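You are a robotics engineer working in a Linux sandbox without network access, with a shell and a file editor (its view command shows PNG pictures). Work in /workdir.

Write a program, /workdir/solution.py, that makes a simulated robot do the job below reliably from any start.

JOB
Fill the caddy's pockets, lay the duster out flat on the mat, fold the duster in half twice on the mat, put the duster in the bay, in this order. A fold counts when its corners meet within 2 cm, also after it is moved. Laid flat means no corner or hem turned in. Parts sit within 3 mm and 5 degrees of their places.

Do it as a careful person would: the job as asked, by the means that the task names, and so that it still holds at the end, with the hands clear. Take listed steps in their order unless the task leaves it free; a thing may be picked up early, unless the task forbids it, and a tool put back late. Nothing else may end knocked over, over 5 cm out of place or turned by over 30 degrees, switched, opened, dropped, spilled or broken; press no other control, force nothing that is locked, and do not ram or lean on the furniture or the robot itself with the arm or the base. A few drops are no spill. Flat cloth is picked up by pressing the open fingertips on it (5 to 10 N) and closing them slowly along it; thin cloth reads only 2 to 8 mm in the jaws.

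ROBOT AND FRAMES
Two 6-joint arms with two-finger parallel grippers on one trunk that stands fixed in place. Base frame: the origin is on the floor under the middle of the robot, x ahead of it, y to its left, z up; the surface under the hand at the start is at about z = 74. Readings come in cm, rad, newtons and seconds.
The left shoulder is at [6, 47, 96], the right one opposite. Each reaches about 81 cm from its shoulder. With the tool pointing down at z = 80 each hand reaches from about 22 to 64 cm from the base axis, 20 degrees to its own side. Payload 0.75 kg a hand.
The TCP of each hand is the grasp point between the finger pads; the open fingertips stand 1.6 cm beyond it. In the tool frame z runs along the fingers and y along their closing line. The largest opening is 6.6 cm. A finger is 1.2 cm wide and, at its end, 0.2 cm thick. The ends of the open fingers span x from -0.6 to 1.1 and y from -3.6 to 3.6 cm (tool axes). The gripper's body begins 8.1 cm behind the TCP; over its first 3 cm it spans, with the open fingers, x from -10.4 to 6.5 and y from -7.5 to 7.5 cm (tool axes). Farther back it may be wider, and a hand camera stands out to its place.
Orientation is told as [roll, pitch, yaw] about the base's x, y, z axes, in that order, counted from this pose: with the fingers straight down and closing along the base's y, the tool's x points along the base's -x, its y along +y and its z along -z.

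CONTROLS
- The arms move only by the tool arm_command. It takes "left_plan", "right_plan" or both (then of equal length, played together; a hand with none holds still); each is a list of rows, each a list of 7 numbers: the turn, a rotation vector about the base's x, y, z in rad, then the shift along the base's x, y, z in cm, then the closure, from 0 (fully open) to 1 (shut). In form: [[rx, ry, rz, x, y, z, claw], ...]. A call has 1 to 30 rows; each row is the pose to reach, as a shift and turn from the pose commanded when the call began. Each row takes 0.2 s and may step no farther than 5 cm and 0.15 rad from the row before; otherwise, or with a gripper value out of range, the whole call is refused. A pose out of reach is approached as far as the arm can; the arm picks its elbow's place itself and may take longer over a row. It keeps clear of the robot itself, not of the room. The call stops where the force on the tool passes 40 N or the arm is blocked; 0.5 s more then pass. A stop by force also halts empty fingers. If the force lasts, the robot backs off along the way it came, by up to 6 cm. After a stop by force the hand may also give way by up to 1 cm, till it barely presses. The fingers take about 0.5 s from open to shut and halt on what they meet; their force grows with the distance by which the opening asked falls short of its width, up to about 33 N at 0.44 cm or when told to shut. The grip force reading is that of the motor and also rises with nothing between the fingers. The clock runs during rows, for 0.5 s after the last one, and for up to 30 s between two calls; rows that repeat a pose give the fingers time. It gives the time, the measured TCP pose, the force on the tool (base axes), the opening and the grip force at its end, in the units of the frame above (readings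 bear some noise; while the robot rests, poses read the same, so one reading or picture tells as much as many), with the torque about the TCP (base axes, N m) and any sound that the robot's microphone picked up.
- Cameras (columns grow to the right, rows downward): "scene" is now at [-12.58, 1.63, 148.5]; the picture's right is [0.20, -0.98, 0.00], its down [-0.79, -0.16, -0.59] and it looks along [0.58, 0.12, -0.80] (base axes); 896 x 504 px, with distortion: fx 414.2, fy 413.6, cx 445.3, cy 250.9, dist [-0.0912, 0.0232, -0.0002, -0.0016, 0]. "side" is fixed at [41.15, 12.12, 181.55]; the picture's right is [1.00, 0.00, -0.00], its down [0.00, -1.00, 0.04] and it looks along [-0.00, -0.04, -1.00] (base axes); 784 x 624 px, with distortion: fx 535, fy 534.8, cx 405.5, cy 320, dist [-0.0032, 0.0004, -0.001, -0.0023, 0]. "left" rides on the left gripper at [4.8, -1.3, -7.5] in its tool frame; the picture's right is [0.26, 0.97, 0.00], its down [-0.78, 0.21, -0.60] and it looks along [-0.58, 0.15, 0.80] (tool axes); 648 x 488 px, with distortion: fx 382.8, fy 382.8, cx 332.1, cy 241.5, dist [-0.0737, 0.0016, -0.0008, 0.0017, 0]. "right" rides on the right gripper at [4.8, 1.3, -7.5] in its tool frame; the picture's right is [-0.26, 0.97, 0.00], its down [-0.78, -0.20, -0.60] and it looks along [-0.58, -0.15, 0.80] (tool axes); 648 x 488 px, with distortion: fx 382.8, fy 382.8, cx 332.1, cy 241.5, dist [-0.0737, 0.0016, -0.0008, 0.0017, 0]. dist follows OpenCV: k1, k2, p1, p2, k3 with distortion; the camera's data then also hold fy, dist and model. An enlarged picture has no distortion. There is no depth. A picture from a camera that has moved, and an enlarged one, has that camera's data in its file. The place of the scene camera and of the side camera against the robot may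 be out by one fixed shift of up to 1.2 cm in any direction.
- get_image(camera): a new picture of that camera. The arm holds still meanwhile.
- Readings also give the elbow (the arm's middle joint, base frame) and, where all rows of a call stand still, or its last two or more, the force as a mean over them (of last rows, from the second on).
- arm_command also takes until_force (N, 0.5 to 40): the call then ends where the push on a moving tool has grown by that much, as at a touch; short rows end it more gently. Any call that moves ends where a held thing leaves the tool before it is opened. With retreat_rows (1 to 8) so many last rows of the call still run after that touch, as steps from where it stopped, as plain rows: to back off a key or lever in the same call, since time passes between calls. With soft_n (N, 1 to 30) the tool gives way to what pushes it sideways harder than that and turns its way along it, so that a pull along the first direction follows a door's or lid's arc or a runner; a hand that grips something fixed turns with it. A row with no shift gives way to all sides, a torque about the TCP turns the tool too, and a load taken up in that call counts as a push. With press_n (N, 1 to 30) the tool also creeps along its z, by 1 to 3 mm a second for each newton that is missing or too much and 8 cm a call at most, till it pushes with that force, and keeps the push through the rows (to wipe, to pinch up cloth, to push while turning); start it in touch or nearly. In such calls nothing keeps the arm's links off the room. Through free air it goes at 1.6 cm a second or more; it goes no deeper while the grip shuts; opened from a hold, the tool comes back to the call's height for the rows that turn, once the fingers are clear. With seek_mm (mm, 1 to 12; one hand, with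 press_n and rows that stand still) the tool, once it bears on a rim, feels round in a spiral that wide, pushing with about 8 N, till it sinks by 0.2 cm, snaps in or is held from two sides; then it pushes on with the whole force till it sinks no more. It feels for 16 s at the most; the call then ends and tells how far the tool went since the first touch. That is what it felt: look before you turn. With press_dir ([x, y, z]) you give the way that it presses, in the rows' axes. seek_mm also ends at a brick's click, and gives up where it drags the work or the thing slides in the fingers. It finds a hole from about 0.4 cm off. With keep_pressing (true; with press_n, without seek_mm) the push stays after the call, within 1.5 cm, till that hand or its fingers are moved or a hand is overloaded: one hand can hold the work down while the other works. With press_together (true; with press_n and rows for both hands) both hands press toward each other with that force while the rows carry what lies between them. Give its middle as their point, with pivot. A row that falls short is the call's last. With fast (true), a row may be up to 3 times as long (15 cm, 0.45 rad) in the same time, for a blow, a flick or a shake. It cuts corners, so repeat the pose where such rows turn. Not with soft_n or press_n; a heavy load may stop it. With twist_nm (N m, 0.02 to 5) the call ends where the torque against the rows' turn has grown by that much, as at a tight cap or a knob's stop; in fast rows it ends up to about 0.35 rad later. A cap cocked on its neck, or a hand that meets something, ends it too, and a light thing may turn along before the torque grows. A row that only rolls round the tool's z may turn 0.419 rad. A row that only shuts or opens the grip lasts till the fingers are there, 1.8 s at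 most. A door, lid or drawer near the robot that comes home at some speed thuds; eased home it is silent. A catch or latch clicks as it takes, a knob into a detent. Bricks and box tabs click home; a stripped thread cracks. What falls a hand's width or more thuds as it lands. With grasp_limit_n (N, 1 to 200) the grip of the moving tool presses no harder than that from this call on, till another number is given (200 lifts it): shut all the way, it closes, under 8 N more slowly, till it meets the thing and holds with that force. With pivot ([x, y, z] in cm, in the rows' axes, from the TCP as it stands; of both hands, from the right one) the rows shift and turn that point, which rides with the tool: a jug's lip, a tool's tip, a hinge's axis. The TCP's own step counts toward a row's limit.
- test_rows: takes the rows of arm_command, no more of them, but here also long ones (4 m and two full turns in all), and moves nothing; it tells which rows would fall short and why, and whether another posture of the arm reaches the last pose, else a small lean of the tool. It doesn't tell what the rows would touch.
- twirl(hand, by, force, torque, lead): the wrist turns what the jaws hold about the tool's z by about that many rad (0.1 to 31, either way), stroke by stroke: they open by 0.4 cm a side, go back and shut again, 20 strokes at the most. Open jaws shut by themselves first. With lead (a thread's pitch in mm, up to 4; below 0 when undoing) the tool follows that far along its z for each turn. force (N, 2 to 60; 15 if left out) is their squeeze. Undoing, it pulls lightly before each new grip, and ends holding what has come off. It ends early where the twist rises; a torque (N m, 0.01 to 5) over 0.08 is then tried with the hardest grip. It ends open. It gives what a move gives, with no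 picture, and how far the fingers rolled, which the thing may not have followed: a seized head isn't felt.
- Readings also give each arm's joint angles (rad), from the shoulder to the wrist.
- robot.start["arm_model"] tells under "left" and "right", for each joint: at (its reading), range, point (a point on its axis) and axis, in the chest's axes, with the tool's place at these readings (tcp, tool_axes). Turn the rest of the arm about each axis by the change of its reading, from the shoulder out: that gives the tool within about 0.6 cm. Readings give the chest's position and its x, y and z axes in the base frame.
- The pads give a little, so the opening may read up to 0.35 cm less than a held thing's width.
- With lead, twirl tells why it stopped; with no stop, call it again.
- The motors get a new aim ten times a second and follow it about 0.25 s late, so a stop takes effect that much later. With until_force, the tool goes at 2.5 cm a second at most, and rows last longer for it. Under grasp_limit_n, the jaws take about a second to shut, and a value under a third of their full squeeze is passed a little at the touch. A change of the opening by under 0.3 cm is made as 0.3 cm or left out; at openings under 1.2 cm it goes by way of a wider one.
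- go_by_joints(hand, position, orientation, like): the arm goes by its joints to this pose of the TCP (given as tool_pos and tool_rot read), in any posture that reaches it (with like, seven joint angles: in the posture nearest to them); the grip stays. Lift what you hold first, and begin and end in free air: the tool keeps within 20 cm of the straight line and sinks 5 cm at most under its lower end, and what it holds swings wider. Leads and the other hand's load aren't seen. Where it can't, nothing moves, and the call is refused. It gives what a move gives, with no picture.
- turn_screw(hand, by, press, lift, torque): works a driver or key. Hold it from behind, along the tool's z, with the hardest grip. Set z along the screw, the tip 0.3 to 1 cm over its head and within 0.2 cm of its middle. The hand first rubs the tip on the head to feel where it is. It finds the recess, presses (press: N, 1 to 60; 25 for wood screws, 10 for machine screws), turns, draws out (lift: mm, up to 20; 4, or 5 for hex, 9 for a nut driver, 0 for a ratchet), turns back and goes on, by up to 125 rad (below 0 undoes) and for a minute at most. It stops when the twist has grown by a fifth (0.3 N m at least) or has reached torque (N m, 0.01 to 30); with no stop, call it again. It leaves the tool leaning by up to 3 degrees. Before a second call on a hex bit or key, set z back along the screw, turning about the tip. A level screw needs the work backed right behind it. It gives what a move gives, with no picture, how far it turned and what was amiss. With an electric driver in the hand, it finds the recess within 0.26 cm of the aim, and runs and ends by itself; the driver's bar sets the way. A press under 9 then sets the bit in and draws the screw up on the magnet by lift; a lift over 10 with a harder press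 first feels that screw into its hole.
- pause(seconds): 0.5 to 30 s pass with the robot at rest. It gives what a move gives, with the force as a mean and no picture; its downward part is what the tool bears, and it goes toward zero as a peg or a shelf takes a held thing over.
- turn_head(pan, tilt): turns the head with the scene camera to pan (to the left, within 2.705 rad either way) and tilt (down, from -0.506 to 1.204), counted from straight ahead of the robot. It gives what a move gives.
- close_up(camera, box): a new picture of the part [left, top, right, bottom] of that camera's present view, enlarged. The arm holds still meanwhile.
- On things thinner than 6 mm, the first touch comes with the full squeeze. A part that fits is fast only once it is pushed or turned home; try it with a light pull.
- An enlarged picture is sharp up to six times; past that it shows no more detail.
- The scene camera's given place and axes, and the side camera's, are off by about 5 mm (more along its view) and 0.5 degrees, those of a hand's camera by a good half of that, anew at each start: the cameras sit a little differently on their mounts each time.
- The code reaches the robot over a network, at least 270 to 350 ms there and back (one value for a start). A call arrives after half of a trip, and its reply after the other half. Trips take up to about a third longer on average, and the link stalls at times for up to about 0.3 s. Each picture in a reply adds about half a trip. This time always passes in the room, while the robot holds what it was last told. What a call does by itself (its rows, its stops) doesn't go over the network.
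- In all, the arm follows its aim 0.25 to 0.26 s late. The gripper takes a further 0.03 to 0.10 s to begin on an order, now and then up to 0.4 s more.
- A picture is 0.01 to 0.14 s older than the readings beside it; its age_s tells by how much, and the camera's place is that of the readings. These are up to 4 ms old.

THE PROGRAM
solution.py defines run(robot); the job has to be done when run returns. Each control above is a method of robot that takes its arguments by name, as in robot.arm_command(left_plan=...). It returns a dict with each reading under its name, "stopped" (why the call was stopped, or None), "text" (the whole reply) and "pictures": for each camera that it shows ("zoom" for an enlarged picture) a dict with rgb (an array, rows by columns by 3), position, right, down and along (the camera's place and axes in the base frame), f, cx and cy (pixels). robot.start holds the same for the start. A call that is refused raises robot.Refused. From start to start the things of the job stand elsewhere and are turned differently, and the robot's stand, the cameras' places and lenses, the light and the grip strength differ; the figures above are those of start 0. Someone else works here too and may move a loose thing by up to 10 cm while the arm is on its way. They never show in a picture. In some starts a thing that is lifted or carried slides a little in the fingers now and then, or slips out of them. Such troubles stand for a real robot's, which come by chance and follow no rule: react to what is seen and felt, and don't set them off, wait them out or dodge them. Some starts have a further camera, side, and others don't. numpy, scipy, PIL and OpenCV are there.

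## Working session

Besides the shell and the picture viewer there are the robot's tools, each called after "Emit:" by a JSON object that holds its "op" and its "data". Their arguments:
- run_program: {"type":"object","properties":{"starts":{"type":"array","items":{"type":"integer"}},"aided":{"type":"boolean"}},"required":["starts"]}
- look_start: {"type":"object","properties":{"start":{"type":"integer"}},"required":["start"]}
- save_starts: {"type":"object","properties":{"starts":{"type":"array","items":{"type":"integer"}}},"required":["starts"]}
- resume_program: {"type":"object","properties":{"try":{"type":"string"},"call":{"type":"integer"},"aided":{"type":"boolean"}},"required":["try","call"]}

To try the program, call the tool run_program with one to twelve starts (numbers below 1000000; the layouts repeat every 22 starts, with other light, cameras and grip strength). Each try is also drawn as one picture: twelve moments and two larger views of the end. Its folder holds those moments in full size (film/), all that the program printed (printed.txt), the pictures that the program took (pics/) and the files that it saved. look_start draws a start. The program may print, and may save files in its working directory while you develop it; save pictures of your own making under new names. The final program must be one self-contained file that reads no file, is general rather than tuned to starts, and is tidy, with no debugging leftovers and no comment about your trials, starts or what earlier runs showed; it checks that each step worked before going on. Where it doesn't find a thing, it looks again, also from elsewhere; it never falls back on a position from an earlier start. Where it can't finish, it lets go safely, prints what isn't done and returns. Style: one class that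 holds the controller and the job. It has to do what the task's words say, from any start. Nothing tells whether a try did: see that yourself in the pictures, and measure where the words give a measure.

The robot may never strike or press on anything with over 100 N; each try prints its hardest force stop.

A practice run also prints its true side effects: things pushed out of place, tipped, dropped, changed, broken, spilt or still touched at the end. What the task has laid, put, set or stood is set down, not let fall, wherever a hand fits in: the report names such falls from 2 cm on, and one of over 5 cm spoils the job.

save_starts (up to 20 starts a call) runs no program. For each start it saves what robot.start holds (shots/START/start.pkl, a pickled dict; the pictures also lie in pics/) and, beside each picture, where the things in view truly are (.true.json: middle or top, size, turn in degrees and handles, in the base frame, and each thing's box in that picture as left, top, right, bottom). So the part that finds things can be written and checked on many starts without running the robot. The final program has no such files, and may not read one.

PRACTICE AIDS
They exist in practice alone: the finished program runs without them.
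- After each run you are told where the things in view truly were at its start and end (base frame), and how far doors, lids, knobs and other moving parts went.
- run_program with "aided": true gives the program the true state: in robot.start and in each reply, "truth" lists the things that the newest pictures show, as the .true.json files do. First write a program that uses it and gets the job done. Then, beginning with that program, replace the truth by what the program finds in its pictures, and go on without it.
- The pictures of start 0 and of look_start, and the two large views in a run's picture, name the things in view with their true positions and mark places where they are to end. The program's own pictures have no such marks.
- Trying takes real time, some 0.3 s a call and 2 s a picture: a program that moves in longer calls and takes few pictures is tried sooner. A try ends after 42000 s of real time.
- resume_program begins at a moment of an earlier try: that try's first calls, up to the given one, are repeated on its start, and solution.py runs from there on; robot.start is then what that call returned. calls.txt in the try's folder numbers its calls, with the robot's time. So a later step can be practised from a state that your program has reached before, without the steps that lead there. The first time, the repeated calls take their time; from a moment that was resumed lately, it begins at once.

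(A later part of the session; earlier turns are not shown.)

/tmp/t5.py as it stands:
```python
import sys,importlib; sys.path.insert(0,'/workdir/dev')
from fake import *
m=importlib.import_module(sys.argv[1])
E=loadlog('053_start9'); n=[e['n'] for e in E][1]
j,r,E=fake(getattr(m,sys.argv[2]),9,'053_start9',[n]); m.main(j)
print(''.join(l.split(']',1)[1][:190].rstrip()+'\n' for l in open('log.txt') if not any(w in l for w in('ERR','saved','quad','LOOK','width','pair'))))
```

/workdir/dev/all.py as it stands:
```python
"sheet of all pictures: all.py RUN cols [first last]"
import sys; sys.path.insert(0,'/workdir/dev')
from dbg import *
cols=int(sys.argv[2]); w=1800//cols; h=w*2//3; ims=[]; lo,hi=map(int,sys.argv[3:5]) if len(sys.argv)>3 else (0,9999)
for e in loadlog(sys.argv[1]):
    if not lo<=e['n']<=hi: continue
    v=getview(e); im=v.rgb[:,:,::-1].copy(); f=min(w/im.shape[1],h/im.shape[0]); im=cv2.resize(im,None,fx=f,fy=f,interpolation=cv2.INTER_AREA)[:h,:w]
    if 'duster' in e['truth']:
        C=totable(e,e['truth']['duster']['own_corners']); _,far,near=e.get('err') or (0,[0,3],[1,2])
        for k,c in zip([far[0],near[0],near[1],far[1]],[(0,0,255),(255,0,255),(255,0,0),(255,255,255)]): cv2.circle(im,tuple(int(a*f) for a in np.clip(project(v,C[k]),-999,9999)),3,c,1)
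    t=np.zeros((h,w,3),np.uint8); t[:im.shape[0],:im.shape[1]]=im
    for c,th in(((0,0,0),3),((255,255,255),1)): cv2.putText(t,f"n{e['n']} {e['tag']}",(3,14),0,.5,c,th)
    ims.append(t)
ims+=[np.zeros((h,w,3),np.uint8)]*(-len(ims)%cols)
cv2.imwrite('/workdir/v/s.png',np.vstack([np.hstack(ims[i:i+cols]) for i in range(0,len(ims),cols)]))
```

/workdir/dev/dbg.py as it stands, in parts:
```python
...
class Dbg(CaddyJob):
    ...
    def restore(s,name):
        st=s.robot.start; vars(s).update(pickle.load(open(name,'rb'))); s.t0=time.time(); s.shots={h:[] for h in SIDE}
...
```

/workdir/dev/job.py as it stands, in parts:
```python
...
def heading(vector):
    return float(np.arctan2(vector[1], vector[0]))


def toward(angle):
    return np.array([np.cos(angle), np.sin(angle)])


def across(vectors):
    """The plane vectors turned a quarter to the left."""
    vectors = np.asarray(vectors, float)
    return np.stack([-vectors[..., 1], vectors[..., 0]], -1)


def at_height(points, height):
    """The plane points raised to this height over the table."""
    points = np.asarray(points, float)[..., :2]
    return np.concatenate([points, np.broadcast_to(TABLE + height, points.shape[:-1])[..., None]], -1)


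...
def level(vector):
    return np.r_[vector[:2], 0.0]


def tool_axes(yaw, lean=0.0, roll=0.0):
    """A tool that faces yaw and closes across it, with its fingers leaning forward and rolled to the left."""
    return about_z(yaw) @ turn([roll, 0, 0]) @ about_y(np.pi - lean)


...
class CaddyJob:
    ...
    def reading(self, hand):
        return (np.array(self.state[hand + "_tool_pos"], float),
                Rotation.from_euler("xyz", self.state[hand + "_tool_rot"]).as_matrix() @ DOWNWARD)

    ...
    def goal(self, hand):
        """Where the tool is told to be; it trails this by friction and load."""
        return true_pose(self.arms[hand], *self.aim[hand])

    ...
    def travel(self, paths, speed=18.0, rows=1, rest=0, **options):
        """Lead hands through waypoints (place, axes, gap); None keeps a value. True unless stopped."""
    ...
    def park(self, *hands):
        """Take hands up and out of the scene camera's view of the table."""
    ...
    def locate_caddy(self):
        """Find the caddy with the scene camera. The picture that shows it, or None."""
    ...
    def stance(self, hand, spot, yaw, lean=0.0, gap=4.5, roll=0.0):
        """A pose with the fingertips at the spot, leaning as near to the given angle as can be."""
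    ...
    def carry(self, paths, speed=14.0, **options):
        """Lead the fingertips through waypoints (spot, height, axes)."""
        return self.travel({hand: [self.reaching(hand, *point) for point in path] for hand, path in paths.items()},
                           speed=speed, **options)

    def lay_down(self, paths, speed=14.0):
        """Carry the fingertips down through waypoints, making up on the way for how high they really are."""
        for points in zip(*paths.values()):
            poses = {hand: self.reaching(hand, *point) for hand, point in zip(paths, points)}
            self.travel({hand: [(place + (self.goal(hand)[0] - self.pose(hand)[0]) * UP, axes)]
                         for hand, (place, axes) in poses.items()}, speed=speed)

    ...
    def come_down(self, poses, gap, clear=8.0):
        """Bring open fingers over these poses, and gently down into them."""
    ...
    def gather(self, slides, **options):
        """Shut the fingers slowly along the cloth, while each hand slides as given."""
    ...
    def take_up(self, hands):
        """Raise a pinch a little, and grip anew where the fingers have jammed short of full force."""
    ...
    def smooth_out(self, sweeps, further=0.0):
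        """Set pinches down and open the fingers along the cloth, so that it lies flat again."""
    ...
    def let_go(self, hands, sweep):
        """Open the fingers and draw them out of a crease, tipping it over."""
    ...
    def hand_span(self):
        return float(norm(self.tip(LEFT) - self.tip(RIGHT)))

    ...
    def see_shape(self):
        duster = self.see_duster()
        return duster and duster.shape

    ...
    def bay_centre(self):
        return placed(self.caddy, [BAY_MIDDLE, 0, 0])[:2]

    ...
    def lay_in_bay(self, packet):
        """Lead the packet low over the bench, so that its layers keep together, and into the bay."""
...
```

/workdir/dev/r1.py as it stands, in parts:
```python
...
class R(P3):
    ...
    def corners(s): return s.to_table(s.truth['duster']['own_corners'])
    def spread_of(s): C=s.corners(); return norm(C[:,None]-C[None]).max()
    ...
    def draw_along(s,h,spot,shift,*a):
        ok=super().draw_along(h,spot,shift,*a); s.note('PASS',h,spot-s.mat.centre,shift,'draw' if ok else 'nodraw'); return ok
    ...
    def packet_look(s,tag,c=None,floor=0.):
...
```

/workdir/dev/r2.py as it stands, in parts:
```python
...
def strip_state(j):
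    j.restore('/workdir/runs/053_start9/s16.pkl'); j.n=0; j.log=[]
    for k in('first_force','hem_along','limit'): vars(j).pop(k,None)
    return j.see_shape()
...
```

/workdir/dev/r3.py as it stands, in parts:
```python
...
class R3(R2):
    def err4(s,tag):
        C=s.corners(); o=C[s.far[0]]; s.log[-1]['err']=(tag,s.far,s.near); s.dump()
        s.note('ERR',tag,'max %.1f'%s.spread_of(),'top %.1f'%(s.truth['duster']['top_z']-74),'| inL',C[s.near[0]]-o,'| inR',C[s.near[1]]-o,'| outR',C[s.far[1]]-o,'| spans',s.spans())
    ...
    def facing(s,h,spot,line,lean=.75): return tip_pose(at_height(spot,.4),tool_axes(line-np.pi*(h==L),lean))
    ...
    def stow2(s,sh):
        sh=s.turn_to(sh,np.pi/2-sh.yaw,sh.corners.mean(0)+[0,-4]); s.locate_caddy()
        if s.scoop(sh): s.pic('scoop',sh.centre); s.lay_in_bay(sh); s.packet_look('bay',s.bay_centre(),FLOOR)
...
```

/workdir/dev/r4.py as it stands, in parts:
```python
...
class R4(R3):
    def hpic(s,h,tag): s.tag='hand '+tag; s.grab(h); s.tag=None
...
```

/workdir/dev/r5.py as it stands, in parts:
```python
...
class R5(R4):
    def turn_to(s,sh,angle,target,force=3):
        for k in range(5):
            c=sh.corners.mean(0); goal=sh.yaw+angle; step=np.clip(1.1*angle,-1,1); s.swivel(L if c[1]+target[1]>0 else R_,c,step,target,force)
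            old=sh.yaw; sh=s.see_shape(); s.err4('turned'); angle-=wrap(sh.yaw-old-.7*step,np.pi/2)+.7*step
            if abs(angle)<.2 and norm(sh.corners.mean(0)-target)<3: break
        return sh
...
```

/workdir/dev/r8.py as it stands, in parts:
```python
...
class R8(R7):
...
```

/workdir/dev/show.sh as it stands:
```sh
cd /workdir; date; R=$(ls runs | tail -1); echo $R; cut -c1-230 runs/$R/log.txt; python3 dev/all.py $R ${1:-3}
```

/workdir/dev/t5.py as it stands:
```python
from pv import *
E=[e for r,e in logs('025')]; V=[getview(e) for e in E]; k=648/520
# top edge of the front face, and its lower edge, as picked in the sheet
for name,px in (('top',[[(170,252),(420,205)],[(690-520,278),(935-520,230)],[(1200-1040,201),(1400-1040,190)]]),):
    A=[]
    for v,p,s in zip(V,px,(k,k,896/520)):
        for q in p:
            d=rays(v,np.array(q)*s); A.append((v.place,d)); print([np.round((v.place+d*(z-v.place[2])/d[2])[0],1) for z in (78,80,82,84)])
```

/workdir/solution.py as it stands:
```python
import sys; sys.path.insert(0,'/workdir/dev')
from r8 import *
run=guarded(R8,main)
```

```bash
cd /workdir; cat > dev/r9.py <<'E'
from r8 import *
class R9(R8):
    line=R4.line
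    def bite(s,h,spot,line,narrow,force=3,tag='bite'):
        pose=s.stance(h,at_height(spot,.4),line-np.pi*(h==L),gap=WIDE_GAP)
        s.come_down({h:pose},WIDE_GAP,5.)
        s.travel({h:[(None,None,g) for g in [WIDE_GAP]*4+list(np.linspace(WIDE_GAP,narrow,8)[1:])]},rest=1,press_n=force,press_dir=[0,0,-1])
        s.pic(tag+' held',spot); s.aim[h]=s.reading(h)
        s.travel({h:[(pose[0]+.8*UP,),(pose[0]+1.5*UP,None,narrow+2),(pose[0]+7*UP,)]},speed=9)
    def astride(s,P,gap=5.):
        s.come_down(P,gap,6.); s.pic('astride',np.mean([p for p,_ in P.values()],0)[:2]); s.hpic(L,'astride'); s.gather({h:0. for h in P}); s.take_up(P)
def main(j):
    sh=j.turn_to(strip_state(j),np.pi/2+.05,np.array([41.,-3.]))
    ends={L:sh.corners[:2].mean(0),R_:sh.corners[2:].mean(0)}; line=heading(ends[L]-ends[R_]); u=toward(line); c=sh.corners.mean(0)
    j.bite(R_,ends[R_]+1.3*u,line,1.3,4,'seed'); j.bite(R_,ends[R_]+8.5*u,line,2.2,3,'mid'); j.park(R_); j.pic('ridge',c)
    j.astride({h:(p+.35*UP,a) for h,(p,a) in {R_:j.facing(R_,ends[R_]+2.2*u,line),L:j.facing(L,ends[L]-2.4*u,line)}.items()}); j.pic('held',c)
    hold=Bag(width=j.hand_span()+.8)
    H=j.up(hold,54.); j.go(hold,[(53,H-.5,.2),(45,H-2.5,.3),(37.5,1.5,.2),(34,1.2,.12)]); j.pic('down',[40,-2])
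    j.let_go(SIDE,np.array([-3.5,0])); sh=j.see_shape(); j.err4('free')
    if j.spread_of()<3.5: j.stow2(sh)
E
sed -i 's/r8 import/r9 import/; s/R8/R9/' solution.py; python3 /tmp/t5.py r9 R9
```

```text
 swivel right [37.26 -3.41] [41. -3.] [True, True, True, True, True]
   at r e=[ 0. -0.  0.] lean=0 F=0.3
   end [41.  -3.  74.4] [-0. -0. -1.] 1.0000000000000009
 swivel right [37.26 -3.41] [41. -3.] [True, True, True, True, True]
   at r e=[0. 0. 0.] lean=0 F=0.3
   end [41.  -3.  74.4] [ 0.  0. -1.] 1.0
 swivel right [37.26 -3.41] [41. -3.] [True, True, True, True, True]
   at r e=[-0.  0.  0.] lean=0 F=0.3
   end [41.  -3.  74.4] [ 0.  0. -1.] 1.0000000000000009
 swivel right [37.26 -3.41] [41. -3.] [True, True, True, True, True]
   at r e=[0. 0. 0.] lean=0 F=0.3
   end [41.  -3.  74.4] [ 0.  0. -1.] 1.0000000000000004
 swivel right [37.26 -3.41] [41. -3.] [True, True, True, True, True]
   at r e=[ 0. -0.  0.] lean=0 F=0.3
   end [41.  -3.  74.4] [-0. -0. -1.] 1.0000000000000009
   at r e=[0. 0. 0.] lean=-1 F=0.3
   at r e=[ 0. -0.  0.] lean=-1 F=0.3
   at r e=[-0.  0.  0.] lean=43 F=0.3 l e=[0. 0. 0.] lean=43 F=-1.1
   up r [ 36.55 -15.98  77.55] o=0.4 g=30 l [37.96  8.97 77.55] o=0.4 g=30
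    H 14.7
```

Emit:
{"op": "resume_program", "data": {"try": "053_start9", "call": 243, "aided": true}}

```text
start 9: the program ran to its end; ended at 677 s after 77 calls; force stops 0; side effects: none; picture: runs/077_start9/film.png
truly, at the start (base frame, cm): lens cleaner bottle middle [56.5, -36.7, 78.8], turned 165.0 degrees; pocket line tester middle [27.2, -33.4, 77.4], turned 69.0 degrees; pocket torch middle [35.5, -31.1, 77.8], turned 45.0 degrees; fuse case middle [42.3, -34.2, 75.8], turned 6.0 degrees; spare lock relay middle [41.6, -25.8, 75.9], turned 62.0 degrees; spare push switch middle [48.1, -28.5, 75.8], turned -164.0 degrees; small screw pot middle [50.2, -36.2, 76.0], turned -158.0 degrees; duster middle [39.4, 13.9, 75.5], its own corners [[44.1, 20.2, 74.1], [40.2, 14.9, 74.1], [29.0, 5.1, 74.1], [29.5, 14.5, 74.1]], 28% lying open; mat top [39.6, -6.0, 74.0], turned -90.0 degrees; bay top [45.6, -52.5, 74.4], turned -90.0 degrees; service caddy middle [38.8, -52.5, 75.2], turned -90.0 degrees; leaflet middle [74.3, -35.7, 87.3], turned -87.0 degrees
truly, at the end (base frame, cm): lens cleaner bottle middle [32.6, -45.7, 79.2], turned 164.0 degrees; pocket line tester middle [32.7, -52.5, 77.8], turned 89.0 degrees; pocket torch middle [32.6, -59.4, 78.2], turned 43.0 degrees; fuse case middle [26.0, -45.1, 76.2], turned -90.0 degrees; spare lock relay middle [26.0, -50.4, 76.3], turned 90.0 degrees; spare push switch middle [26.1, -54.9, 76.2], turned 46.0 degrees; small screw pot middle [26.0, -59.9, 76.4], turned 171.0 degrees; duster middle [45.2, -50.8, 74.8], its own corners [[39.4, -42.8, 74.6], [38.7, -42.7, 75.0], [36.9, -46.0, 74.6], [39.2, -43.7, 74.5]], 29% lying open; mat top [39.6, -6.0, 74.0], turned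 -90.0 degrees; bay top [45.7, -52.5, 74.4], turned -90.0 degrees; service caddy middle [38.8, -52.5, 75.2], turned -90.0 degrees
```

```bash
sh /workdir/dev/show.sh 4
```

```text
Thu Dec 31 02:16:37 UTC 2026
077_start9
[1|p1|t506|r2] LOOK 0.51 at [-2.4   2.59] [15.05 29.79 15.01 29.38] -3 [0.49 1.22 0.42 0.1 ] 1.12 0.03 true 0.51 top 1.8 [29.1, 0.4, 29.2, 0.9, 28.9, 29.4]
[1|p1|t506|r2] swivel right [37.26 -3.4 ] [41. -3.] [True, True, True, True, True]
[4|p1|t515|r16]   at r e=[0.21 0.32 0.24] lean=0 F=1.5
[5|p1|t518|r36]   end [40.78 -2.46 73.99] [-0.    0.02 -1.  ] 0.9933384992758318
[7|p2|t522|r53] LOOK 0.51 at [1.22 3.67] [15.19 29.53 14.88 29.51] 45 [0.46 1.33 0.35 0.34] 1.08 0.01 true 0.51 top 1.8 [28.9, 0.3, 28.9, 0.8, 28.7, 29.1]
[7|p2|t522|r53] ERR turned max 29.1 top 1.8 | inL [-0.3 -0.7 -0.1] | inR [ 20.53 -20.67  -0.1 ] | outR [ 20.53 -20.37   0.  ] | spans [28.92 28.86]
[7|p2|t522|r53] swivel right [40.86 -2.35] [41. -3.] [True, True, True, True, True]
[10|p2|t530|r70]   at r e=[ 0.01 -0.09 -0.16] lean=0 F=2.3
[11|p2|t533|r92]   end [41.05 -2.86 73.98] [ 0.    0.01 -1.  ] 0.8536162903797759
[13|p3|t538|r105] LOOK 0.51 at [1.19 3.11] [30.05 14.99 28.92 14.64] -2 [0.7  0.24 0.9  0.05] 0.63 0.08 true 0.5 top 1.6 [29.2, 0.3, 29.3, 0.8, 29.0, 29.5]
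[13|p3|t538|r105] ERR turned max 29.5 top 1.6 | inL [ 0.3 -0.7 -0.1] | inR [29.49 -1.5  -0.1 ] | outR [29.3 -1.3  0. ] | spans [29.32 29.21]
[16|p3|t545|r117]   at r e=[0.11 0.19 0.13] lean=-1 F=2.1
[18|p4|t549|r146] ERR seed held max 29.1 top 2.0 | inL [ 0.4 -0.5 -0.1] | inR [29.1 -1.1 -0.1] | outR [28.9 -0.9  0. ] | spans [28.91 28.7 ]
[22|p4|t556|r180]   at r e=[0.1  0.25 0.54] lean=-1 F=2.3
[24|p5|t561|r249] ERR mid held max 25.0 top 4.0 | inL [-0.  -0.3 -0.2] | inR [25.   -0.79 -0.2 ] | outR [24.8  -0.59 -0.1 ] | spans [24.81 25.  ]
[27|p6|t568|r274] ERR ridge max 27.1 top 2.4 | inL [-0.  -0.4 -0.2] | inR [27.1  -0.49 -0.2 ] | outR [26.9  -0.29 -0.1 ] | spans [26.9 27.1]
[30|p6|t576|r291]   at r e=[0.05 0.07 0.04] lean=43 F=2.4 l e=[-0.07 -0.1   0.02] lean=43 F=2.6
[31|p7|t576|r293] ERR astride max 27.1 top 2.4 | inL [-0.  -0.4 -0.2] | inR [27.1  -0.49 -0.2 ] | outR [26.9  -0.29 -0.1 ] | spans [26.9 27.1]
[35|p8|t590|r377]   up r [40.53 -7.93 76.56] o=0.38 g=31.5 l [40.95  2.02 76.13] o=0.44 g=31.6
[36|p9|t590|r380] ERR held max 23.5 top 4.1 | inL [ 0.1 -0.1 -0.1] | inR [23.41  2.32 -0.1 ] | outR [23.21  2.52  0.  ] | spans [23.35 23.43]
[38|p10|t593|r403] ERR hang max 3.5 top 17.4 | inL [ 1.1  0.5 -0.6] | inR [ 2.3   1.29 -0.3 ] | outR [2.91 1.89 0.4 ] | spans [3.49 1.47]
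[38|p10|t593|r403]    H 13.3
[43|p11|t601|r446] ERR down max 1.5 top 3.4 | inL [ 0.9 -0.   0.2] | inR [1.1 0.9 0.2] | outR [0.7 1.3 0.3] | spans [1.51 0.92]
[46|p12|t611|r473] LOOK 0.26 at [0.32 3.84] [14.65 14.72 14.96 16.24] 0 [0.7  0.22 0.64 1.43] 1.15 0.06 true 0.26 top 2.0 [0.8, 0.5, 1.6, 0.9, 1.2, 1.4]
[46|p12|t611|r473] ERR free max 1.6 top 2.0 | inL [0.9 0.1 0.2] | inR [1.1 0.9 0.2] | outR [0.8 1.3 0.4] | spans [1.58 0.82]
[46|p12|t611|r473] swivel right [39.99 -2.2 ] [39.99 -6.2 ] [True, True, True, True, True]
[49|p12|t618|r482]   at r e=[0.1  0.23 0.3 ] lean=0 F=2.0
[50|p12|t622|r502]   end [39.67 -5.52 74.16] [ 0.    0.02 -1.  ] 1.003137403587433
[52|p13|t626|r517] LOOK 0.26 at [-0.09  0.1 ] [15.88 14.87 14.44 15.03] -31 [1.37 0.44 0.49 0.37] 1.13 0.08 true 0.28 top 1.9 [0.9, 0.5, 1.5, 0.9, 1.3, 1.4]
[52|p13|t626|r517] ERR turned max 1.5 top 1.9 | inL [0.5 0.8 0.1] | inR [-0.2  1.4  0.2] | outR [-0.7  1.3  0.4] | spans [1.53 0.93]
[52|p13|t626|r517] swivel right [39.57 -5.9 ] [39.99 -6.2 ] [True, True, True, True, True]
[55|p13|t633|r537]   at r e=[0.06 0.19 0.09] lean=0 F=1.1
[56|p13|t637|r565]   end [39.88 -5.77 74.13] [ 0.    0.02 -1.  ] 0.5952460645444129
[58|p14|t641|r578] LOOK 0.27 at [ 0.01 -0.4 ] [15.84 15.17 14.37 15.55] 4 [1.37 0.19 0.67 0.24] 1.26 0.11 true 0.27 top 1.9 [0.9, 0.5, 1.5, 0.9, 1.3, 1.4]
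[58|p14|t641|r578] ERR turned max 1.5 top 1.9 | inL [0.  0.9 0.2] | inR [-0.9  1.   0.2] | outR [-1.3  0.7  0.4] | spans [1.53 0.91]
[62|p15|t649|r595]   at r e=[-0.05 -0.05 -0.08] lean=-1 F=1.8
[64|p15|t654|r670]   up r [39.61 -9.81 75.16] o=0.9 g=28.0
[64|p15|t654|r670] NIP right True 3.25 0.9
[65|p16|t654|r674] ERR scoop max 2.4 top 3.4 | inL [0.  1.  0.2] | inR [-0.7  1.2  0.5] | outR [-1.6  -0.79  0.3 ] | spans [1.81 0.79]
[74|p17|t672|r762] ERR bay max 4.1 top 2.7 | inL [0.2 0.9 0.1] | inR [-0.5  1.   0.5] | outR [-2.31 -2.29  0.1 ] | spans [3.25 0.81]
[77|p18|t677|r779]   hand [15.67 16.66 15.58 15.02] [1.64 1.63 1.53 0.09] 1.65 0.09 True [0.56 1.93] -3
```

View /workdir/v/s.png

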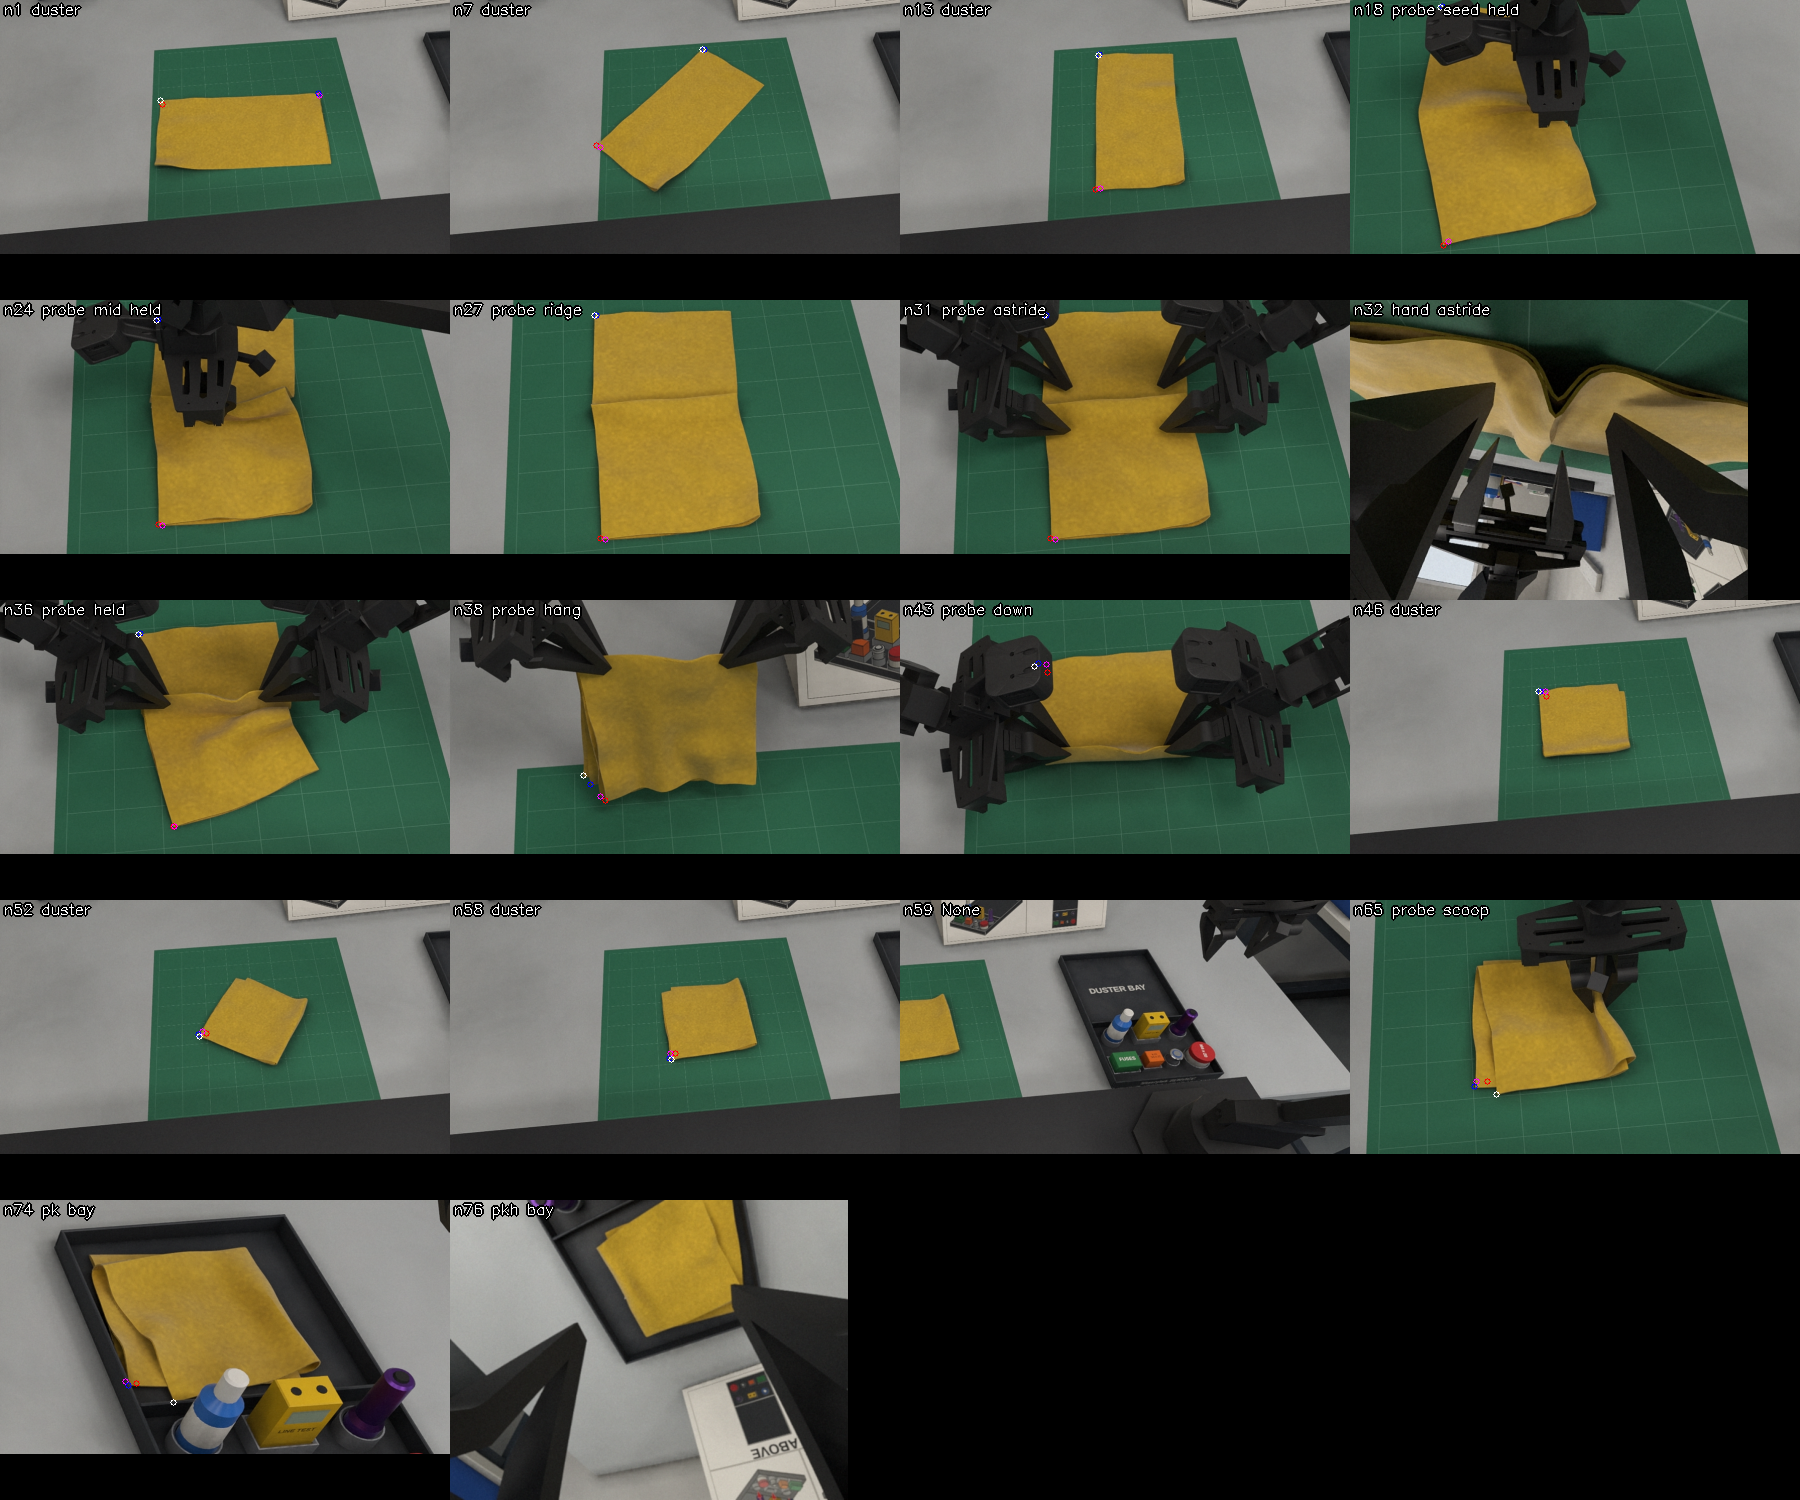

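```bash
cd /workdir; grep -il "scoop\|NIP right True 3" runs/0[4-7]*/log.txt | tr '\n' ' '; echo; for d in runs/05[3-9]* runs/06[0-6]*; do echo "## $d"; grep -i -B1 -A1 "scoop\|bay\|True 3.2" $d/log.txt | grep "ERR\|up r" | cut -c1-170 | head -14; done; cat runs/077_start9/calls.txt | sed -n '240,330p' | cut -c1-60 | awk '{printf "%s; ", $0}' | cut -c1-3000; ls runs/077_start9 | head -30; sed -n 1,45p dev/cl2.py
```

```text
runs/044_start16/log.txt runs/044_start20/log.txt runs/047_start10/log.txt runs/047_start19/log.txt runs/050_start8/log.txt runs/050_start9/log.txt runs/052_start0/log.txt runs/052_start1/log.txt runs/052_start10/log.txt runs/052_start16/log.txt runs/052_start3/log.txt runs/052_start5/log.txt runs/052_start8/log.txt runs/052_start9/log.txt runs/062_start9/log.txt runs/063_start9/log.txt runs/077_start9/log.txt 
## runs/053_start9
[67|p18|t614|r767] ERR downbay max 4.8 top 4.1 | inL [-0.59  1.7   0.8 ] | inR [-2.99  3.31  1.9 ] | outR [-1.   0.1 -0.6]
[70|p19|t620|r788] ERR bay max 4.8 top 4.0 | inL [-0.59  1.7   0.8 ] | inR [-2.99  3.31  1.9 ] | outR [-1.   0.1 -0.6]
## runs/054_start9
## runs/055_start9
[66|p12|t612|r695] ERR bay max 5.6 top 4.5 z3 0.5 | L4 [-1.9   0.41  0.3 ] | L2 [-1.3 -0.3  0. ] | L1 [ 1.69 -3.91  0.  ]
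## runs/056_start9
## runs/057_start9
## runs/058_start9
## runs/059_start9
[39|p12|t568|r271] ERR downbay max 5.5 top 3.7 | inL [-0.9  1.4 -0.1] | inR [-0.7  1.1  0.5] | outR [-3.49  3.91  1.8 ]
[42|p13|t574|r290] ERR bay max 5.5 top 3.3 | inL [-0.9  1.3 -0.1] | inR [-0.7  1.2  0.3] | outR [-3.49  3.81  1.8 ]
## runs/060_start9
## runs/061_start9
## runs/062_start9
[24|p8|t549|r159] ERR scoop shut max 17.4 top 4.0 | inL [-2.47  9.01 -0.4 ] | inR [-2.73 -8.39 -0.4 ] | outR [ 2.68 -4.71  1.4 ]
[25|p8|t551|r168]   up r [ 41.45 -10.38  75.  ] o=0.23 g=32.3
[26|p9|t551|r171] ERR scoop up max 17.5 top 4.1 | inL [-2.07  9.11 -0.3 ] | inR [-3.03 -8.39 -0.3 ] | outR [ 2.58 -4.91  1.5 ]
[33|p11|t563|r229] ERR downbay max 16.8 top 4.7 | inL [-3.76 12.51 -2.8 ] | inR [-7.49  3.53 -2.8 ] | outR [-0.41 -3.8  -0.5 ]
[37|p12|t570|r245] ERR bay max 16.5 top 4.6 | inL [-3.66 12.31 -2.5 ] | inR [-7.49  3.33 -2.5 ] | outR [-0.41 -3.7  -0.4 ]
## runs/063_start9
[33|p10|t570|r310] ERR scoop shut max 2.5 top 3.4 | inL [-0.3  0.2  0. ] | inR [-0.7  0.5 -0.1] | outR [ 1.1 -1.3 -0.2]
[34|p10|t572|r324]   up r [ 36.87 -13.96  75.83] o=0.34 g=32.3
[35|p11|t572|r327] ERR scoop up max 2.3 top 4.7 | inL [-0.2  0.2 -0.1] | inR [-0.6  0.5 -0.2] | outR [ 1.  -1.1 -0.3]
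[42|p13|t584|r418] ERR downbay max 1.3 top 4.1 | inL [-0.1  0.4 -0.1] | inR [-0.2  0.7 -0.3] | outR [ 0.5 -0.4 -0.6]
[45|p14|t589|r440] ERR bay max 1.4 top 2.5 | inL [-0.2  0.3 -0.1] | inR [-0.3  0.6 -0.3] | outR [ 0.5 -0.5 -0.6]
## runs/064_start9
## runs/065_start9
## runs/066_start9
240 500.6 s arm_command; 241 505.0 s arm_command; 242 506.4 s pause; 243 506.7 s close_up; 244 507.1 s close_up; 245 512.0 s arm_command; 246 513.4 s arm_command; 247 514.6 s arm_command; 248 517.9 s arm_command; 249 522.5 s arm_command; 250 522.8 s close_up; 251 527.6 s arm_command; 252 528.8 s arm_command; 253 530.0 s arm_command; 254 533.2 s arm_command; 255 537.9 s arm_command; 256 538.1 s close_up; 257 542.6 s arm_command; 258 544.0 s arm_command; 259 545.2 s arm_command; 260 549.2 s arm_command; 261 549.5 s close_up; 262 551.7 s arm_command; 263 553.8 s arm_command; 264 555.0 s arm_command; 265 556.2 s arm_command; 266 560.8 s arm_command; 267 561.1 s close_up; 268 563.3 s arm_command; 269 567.6 s arm_command; 270 567.9 s close_up; 271 573.5 s arm_command; 272 574.9 s arm_command; 273 576.1 s arm_command; 274 576.4 s close_up; 275 576.9 s get_image; 276 585.5 s arm_command; 277 586.9 s arm_command; 278 589.7 s arm_command; 279 590.0 s close_up; 280 593.4 s arm_command; 281 593.7 s close_up; 282 595.3 s arm_command; 283 597.1 s arm_command; 284 599.4 s arm_command; 285 600.7 s arm_command; 286 601.0 s close_up; 287 604.9 s arm_command; 288 610.7 s arm_command; 289 611.0 s close_up; 290 615.9 s arm_command; 291 617.3 s arm_command; 292 618.5 s arm_command; 293 621.7 s arm_command; 294 626.0 s arm_command; 295 626.3 s close_up; 296 630.9 s arm_command; 297 632.1 s arm_command; 298 633.4 s arm_command; 299 636.6 s arm_command; 300 641.0 s arm_command; 301 641.3 s close_up; 302 641.8 s close_up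; 303 646.2 s arm_command; 304 647.6 s arm_command; 305 648.8 s arm_command; 306 653.0 s arm_command; 307 654.4 s arm_command; 308 654.7 s close_up; 309 657.7 s arm_command; 310 660.1 s arm_command; 311 662.3 s arm_command; 312 664.0 s arm_command; 313 665.4 s arm_command; 314 668.0 s arm_command; 315 670.8 s arm_command; 316 672.1 s pause; 317 672.5 s close_up; 318 674.7 s arm_command; 319 675.1 s get_image; 320 677.3 s arm_command; 
calls.txt
film
film.png
log.pkl
log.txt
pics
printed.txt
s1.pkl
s13.pkl
s46.pkl
s52.pkl
s58.pkl
s7.pkl
solution.py
from cl import *
def about_x(a):
    c,s=np.cos(a),np.sin(a); return np.array([[1,0,0],[0,c,-s],[0,s,c]])
class Cl2(Cl):
    def hp(s,h,xy,z,yaw,lean=0.,tilt=(0,0)):
        "carry pose; tilt = way the fingers point, as a plane vector in rad"
        t=at_height(xy,float(z)); out=unit((t-s.arms[h].shoulder)[:2])
        for a in np.arange(0,1.3,.03):
            v=np.array(tilt)+a*out; R=turn([v[1],-v[0],0])@tool_axes(yaw,lean)
            if reaches(s.arms[h],t-R@TIPV,R): return t-R@TIPV,R
        s.note('  NOREACH hp',h,t,yaw); R=tool_axes(yaw,lean); return t-R@TIPV,R
    def go(s,pts,speed=14,**k):
        return s.travel({h:[s.hp(h,*p) for p in P] for h,P in pts.items()},speed=speed,**k)
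    def touch(s,T,press):
        s.travel({h:[(s.goal(h)[0]+(p-s.pose(h)[0])-press*UP,R@s.pose(h)[1].T@s.goal(h)[1])] for h,(p,R) in T.items()},speed=5,rest=1)
    def nip(s,spots,gap=4.5,press=.6,least=0.,z=0.15):
        T={h:s.tp(h,xy,z,yaw,least) for h,(xy,yaw) in spots.items()}
        s.travel({h:[(np.r_[s.goal(h)[0][:2],max(s.goal(h)[0][2],p[2]+7)],None),(p+7*UP,R,gap),(p+1.2*UP,R)] for h,(p,R) in T.items()},rest=1)
        s.touch(T,press)
        for h in T: s.note('  down',h[0],'err',s.pose(h)[0]-T[h][0],np.degrees(T[h][1].T@turn_of(s.pose(h)[1]@T[h][1].T)),'F',s.state[h+'_wrist_force'])
        g0={h:s.goal(h)[0] for h in T}
        s.travel({h:[(None,None,g) for g in np.arange(gap-1,1.9,-1)]+[(None,None,1.4),(g0[h]+1.0*UP,None),(None,None),(None,None,0.)] for h in T})
        s.show('  nip',*T)
        s.travel({h:[(s.goal(h)[0]+1.5*UP,None)] for h in T},speed=8,rest=1); s.show('  lift',*T)
        for k in range(3):
            W=[h for h in T if s.state[h+'_grasp_force']<14]
            if not W: break
            s.travel({h:[(g0[h]+1.0*UP,None),(None,None),(None,None,1.3),(None,None,0.),(s.goal(h)[0],None)] for h in W},rest=1); s.show('  again',*W)
    def resync(s):
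        s.call('pause',seconds=.5)
        for h in SIDE: s.aim[h]=s.reading(h); s.gap[h]=s.opening(h)
    def unnip(s,hs,gap=4.5,press=.6,out=None):
        T={h:(s.pose(h)[0]+(74.15-s.tip(h)[2])*UP,s.pose(h)[1]) for h in hs}
        s.touch(T,press)
        s.travel({h:[(s.goal(h)[0]+(out[h] if out else 0),None,gap)] for h in hs},rows=4,rest=1)
        s.show('  unnip',*hs)
        s.travel({h:[(s.goal(h)[0]+8*UP,None)] for h in hs})
    def away(s,*hs):
        s.travel({h:[(np.r_[s.goal(h)[0][:2],max(s.goal(h)[0][2],86)],None),s.hp(h,[30,SIDE[h]*36],20,-SIDE[h]*.6)] for h in hs},speed=22)
    def look(s,tag,c=None,r=22):
        c=s.mat.centre if c is None else c
        s.scene(box(c,r)); C=s.dus(tag); D=norm(C[:,None]-C[None]); s.note('   pair',[round(float(D[i,k]),1) for i,k in((0,1),(1,2),(2,3),(3,0),(0,2),(1,3))]); return C

def edge_spots(j,C,il,ir,side=1.8,deep=2.9):
    e=unit((C[il]-C[ir])[:2]); n=across(e); cen=C.mean(0)
```

```bash
cd /workdir; cat > dev/r10.py <<'E'
from r9 import *
def packet_state(j):
    j.restore('/workdir/runs/077_start9/s58.pkl'); j.n=0; j.log=[]
    for k in('first_force','hem_along','limit'): vars(j).pop(k,None)
    sh=j.see_shape(); j.err4('start'); return sh
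class R10(R9):
    def scoop2(s,sh,pin,force=3,h=R_):
        gap=pin+1.3; v=across(toward(sh.yaw)); spot=sh.corners[2:].mean(0)+(pin-gap/2)*v
        pose=s.stance(h,at_height(spot,.4),sh.yaw,gap=gap,roll=.2/gap); s.come_down({h:pose},gap,5.); place=s.goal(h)[0]
        G=np.r_[[gap]*4,np.arange(gap-.5,1.5,-.5),1.3,.55,0.]; S=np.r_[G[1:],0.]
        s.travel({h:[(place+level((gap-a)/2*v),None,g) for g,a in zip(G,S)]},press_n=force,press_dir=[0,0,-1]); s.take_up([h]); s.pic('scoop %.1f'%pin,sh.centre)
    def pleat(s,sh,gap=4.,h=R_):
        v=across(toward(sh.yaw)); pose=s.stance(h,at_height(sh.corners[2:].mean(0)+1.3*v,.4),sh.yaw+np.pi/2,gap=gap)
        s.come_down({h:pose},gap,5.); s.gather({h:0.},press_n=3,press_dir=[0,0,-1]); s.take_up([h]); s.pic('pleat',sh.centre)
    def tow(s,sh,pleat=False,h=R_):
        p=s.tip(h)[:2]; v=across(toward(sh.yaw)); A=lambda t:(tool_axes(sh.yaw+np.pi/2,t) if pleat else tool_axes(sh.yaw,0.,t))
        s.carry({h:[(p-3*v,4.,A(.3),(0,1)),(p-8*v,7.,A(.6),(0,1))]},speed=10); s.pic('towed',p-2*v)
        s.lay_down({h:[(p-b*v,z,A(.6),(0,1)) for b,z in ((11.5,4.6),(14,1.3))]},9)
        if pleat: s.smooth_out({h:-v})
        else: s.let_go([h],-2*v)
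        sh=s.see_shape(); s.err4('laid'); return sh
    def back(s,sh):
        s.draw_along(R_,sh.centre+[0,2.],np.array([40.,-4.])-sh.centre); sh=s.see_shape(); s.err4('back'); return sh
def main(j):
    sh=packet_state(j)
    j.scoop2(sh,2.5); sh=j.back(j.tow(sh))
    j.pleat(sh); sh=j.back(j.tow(sh,True))
    if j.spread_of()>5: return
    j.locate_caddy(); j.scoop2(sh,3.); j.lay_in_bay(sh); j.packet_look('bay',j.bay_centre(),FLOOR)
E
sed -i 's/r9 import/r10 import/; s/R9/R10/' solution.py; python3 /tmp/t5.py r10 R10 | tail -5
```

```text
   up r [ 36.49 -16.88  77.2 ] o=0.4 g=30
   down r [ 35.78 -30.9   75.3 ] o=0.4
   at r e=[ 0. -0. -0.] lean=-1 F=0.3
 PASS right [-2.4   4.59] [ 2.73 -0.58] draw
```

Emit:
{"op": "resume_program", "data": {"try": "077_start9", "call": 301, "aided": true}}

```text
start 9: the program ran to its end; ended at 764 s after 61 calls; force stops 1, the hardest at 46 N; side effects: none; picture: runs/078_start9/film.png
truly, at the start (base frame, cm): lens cleaner bottle middle [56.5, -36.7, 78.8], turned 165.0 degrees; pocket line tester middle [27.2, -33.4, 77.4], turned 69.0 degrees; pocket torch middle [35.5, -31.1, 77.8], turned 45.0 degrees; fuse case middle [42.3, -34.2, 75.8], turned 6.0 degrees; spare lock relay middle [41.6, -25.8, 75.9], turned 62.0 degrees; spare push switch middle [48.1, -28.5, 75.8], turned -164.0 degrees; small screw pot middle [50.2, -36.2, 76.0], turned -158.0 degrees; duster middle [39.4, 13.9, 75.5], its own corners [[44.1, 20.2, 74.1], [40.2, 14.9, 74.1], [29.0, 5.1, 74.1], [29.5, 14.5, 74.1]], 28% lying open; mat top [39.6, -6.0, 74.0], turned -90.0 degrees; bay top [45.6, -52.5, 74.4], turned -90.0 degrees; service caddy middle [38.8, -52.5, 75.2], turned -90.0 degrees; leaflet middle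 [74.3, -35.7, 87.3], turned -87.0 degrees
truly, at the end (base frame, cm): lens cleaner bottle middle [32.6, -45.7, 79.2], turned 164.0 degrees; pocket line tester middle [32.7, -52.5, 77.8], turned 89.0 degrees; pocket torch middle [32.6, -59.4, 78.2], turned 43.0 degrees; fuse case middle [26.0, -45.1, 76.2], turned -90.0 degrees; spare lock relay middle [26.0, -50.4, 76.3], turned 90.0 degrees; spare push switch middle [26.1, -54.9, 76.2], turned 46.0 degrees; small screw pot middle [26.0, -59.9, 76.4], turned 171.0 degrees; duster middle [46.2, -50.9, 74.8], its own corners [[39.8, -43.6, 74.6], [39.2, -43.5, 74.7], [39.1, -43.9, 74.9], [39.7, -44.1, 74.5]], 27% lying open; mat top [39.6, -6.0, 74.0], turned -90.0 degrees; bay top [45.7, -52.5, 74.4], turned -90.0 degrees; service caddy middle [38.8, -52.5, 75.2], turned -90.0 degrees
```

```bash
sh /workdir/dev/show.sh 4
```

```text
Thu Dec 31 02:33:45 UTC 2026
078_start9
[1|p1|t641|r2] LOOK 0.27 at [ 0.01 -0.4 ] [15.83 15.17 14.38 15.55] 4 [1.37 0.2  0.67 0.23] 1.26 0.10 true 0.27 top 1.9 [0.9, 0.5, 1.5, 0.9, 1.3, 1.4]
[1|p1|t641|r2] ERR start max 1.5 top 1.9 | inL [0.  0.9 0.2] | inR [-0.9  1.   0.2] | outR [-1.3  0.7  0.4] | spans [1.53 0.91]
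[4|p1|t648|r15]   at r e=[0.03 0.06 0.03] lean=-1 F=1.7
[6|p1|t658|r69]   up r [ 39.54 -11.87  75.22] o=0.44 g=31.7
[7|p2|t658|r72] ERR scoop 2.5 max 1.4 top 3.3 | inL [0.  0.9 0.1] | inR [-0.9  1.   0.2] | outR [-1.2  0.7  0.3] | spans [1.42 0.91]
[9|p3|t661|r100] ERR towed max 1.6 top 8.8 | inL [-0.2  0.9  0.2] | inR [-1.1  0.9  0.2] | outR [-1.4  0.6  0.4] | spans [1.57 0.9 ]
[14|p4|t670|r131] LOOK 0.27 at [  0.74 -14.33] [15.76 15.5  14.31 15.5 ] 6 [1.1  0.2  0.74 0.12] 1.03 0.10 true 0.27 top 1.9 [0.9, 0.5, 1.4, 0.9, 1.3, 1.4]
[14|p4|t670|r131] ERR laid max 1.4 top 1.9 | inL [0.  0.9 0.2] | inR [-0.9  1.   0.2] | outR [-1.2  0.6  0.4] | spans [1.4  0.91]
[17|p4|t677|r141]   at r e=[-0.11  0.    0.05] lean=-1 F=1.9
[19|p4|t686|r177] PASS right [  0.74 -12.33] [-0.42 16.33] draw
[20|p5|t686|r178] LOOK 0.27 at [0.25 1.8 ] [15.68 15.4  14.52 15.24] 6 [1.07 0.19 0.72 0.02] 1.16 0.10 true 0.27 top 1.9 [0.8, 0.5, 1.4, 0.8, 1.2, 1.3]
[20|p5|t686|r178] ERR back max 1.4 top 1.9 | inL [-0.1  0.8  0.1] | inR [-0.9  0.9  0.2] | outR [-1.2  0.5  0.4] | spans [1.36 0.81]
[23|p5|t693|r202]   at r e=[0.02 0.05 0.09] lean=-1 F=3.7
[25|p5|t698|r230]   up r [ 40.06 -10.75  75.23] o=0.0 g=25.0
[26|p6|t698|r231] ERR pleat max 1.0 top 1.5 | inL [0.  0.8 0.1] | inR [-0.6  0.8  0.2] | outR [-0.8  0.2  0.4] | spans [0.92 0.61]
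[28|p7|t700|r237] ERR towed max 1.0 top 1.5 | inL [0.  0.8 0.1] | inR [-0.6  0.8  0.2] | outR [-0.8  0.2  0.4] | spans [0.92 0.61]
[30|p7|t704|r242]   down r [ 41.13 -24.19  75.38] o=0.0
[32|p7|t706|r247]    STOPPED stopped in row 2 (right hand): the force on the tool passed its limit at 46 N (the readings are from after the stop); the commanded pose is now the measured one
[35|p8|t713|r260] LOOK 0.27 at [0.74 1.74] [15.14 15.48 14.73 15.33] 3 [0.62 0.1  0.7  0.07] 0.71 0.04 true 0.27 top 1.5 [0.6, 0.7, 0.9, 0.8, 1.0, 1.0]
[35|p8|t713|r260] ERR laid max 1.0 top 1.5 | inL [0.  0.8 0.1] | inR [-0.6  0.8  0.2] | outR [-0.8  0.2  0.4] | spans [0.92 0.61]
[38|p8|t720|r274]   at r e=[0.08 0.19 0.26] lean=-1 F=0.9
[41|p8|t728|r298] PASS right [0.74 3.74] [-0.42  0.26] draw
[42|p9|t728|r300] LOOK 0.27 at [0.24 1.67] [15.09 15.56 14.84 15.28] 4 [0.61 0.09 0.76 0.14] 0.71 0.04 true 0.27 top 1.5 [0.7, 0.7, 0.9, 0.9, 1.1, 1.2]
[42|p9|t728|r300] ERR back max 1.2 top 1.5 | inL [0.  0.9 0.1] | inR [-0.7  0.9  0.2] | outR [-0.8  0.2  0.4] | spans [0.92 0.71]
[46|p10|t736|r314]   at r e=[-0.08  0.1  -0.11] lean=-1 F=1.5
[48|p10|t741|r346]   up r [39.66 -9.12 75.18] o=0.4 g=31.6
[49|p11|t741|r348] ERR scoop 3.0 max 1.2 top 3.3 | inL [0.  0.8 0.1] | inR [-0.7  0.9  0.2] | outR [-0.8  0.3  0.4] | spans [0.94 0.71]
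[58|p12|t759|r449] ERR bay max 0.8 top 2.1 | inL [0.1 0.5 0.1] | inR [-0.5  0.6  0.2] | outR [-0.6  0.2  0.4] | spans [0.75 0.62]
[61|p13|t764|r455]   hand [15.5  15.86 15.   14.87] [1.75 1.07 0.67 0.07] 1.82 0.05 True [1.47 1.58] -2
```

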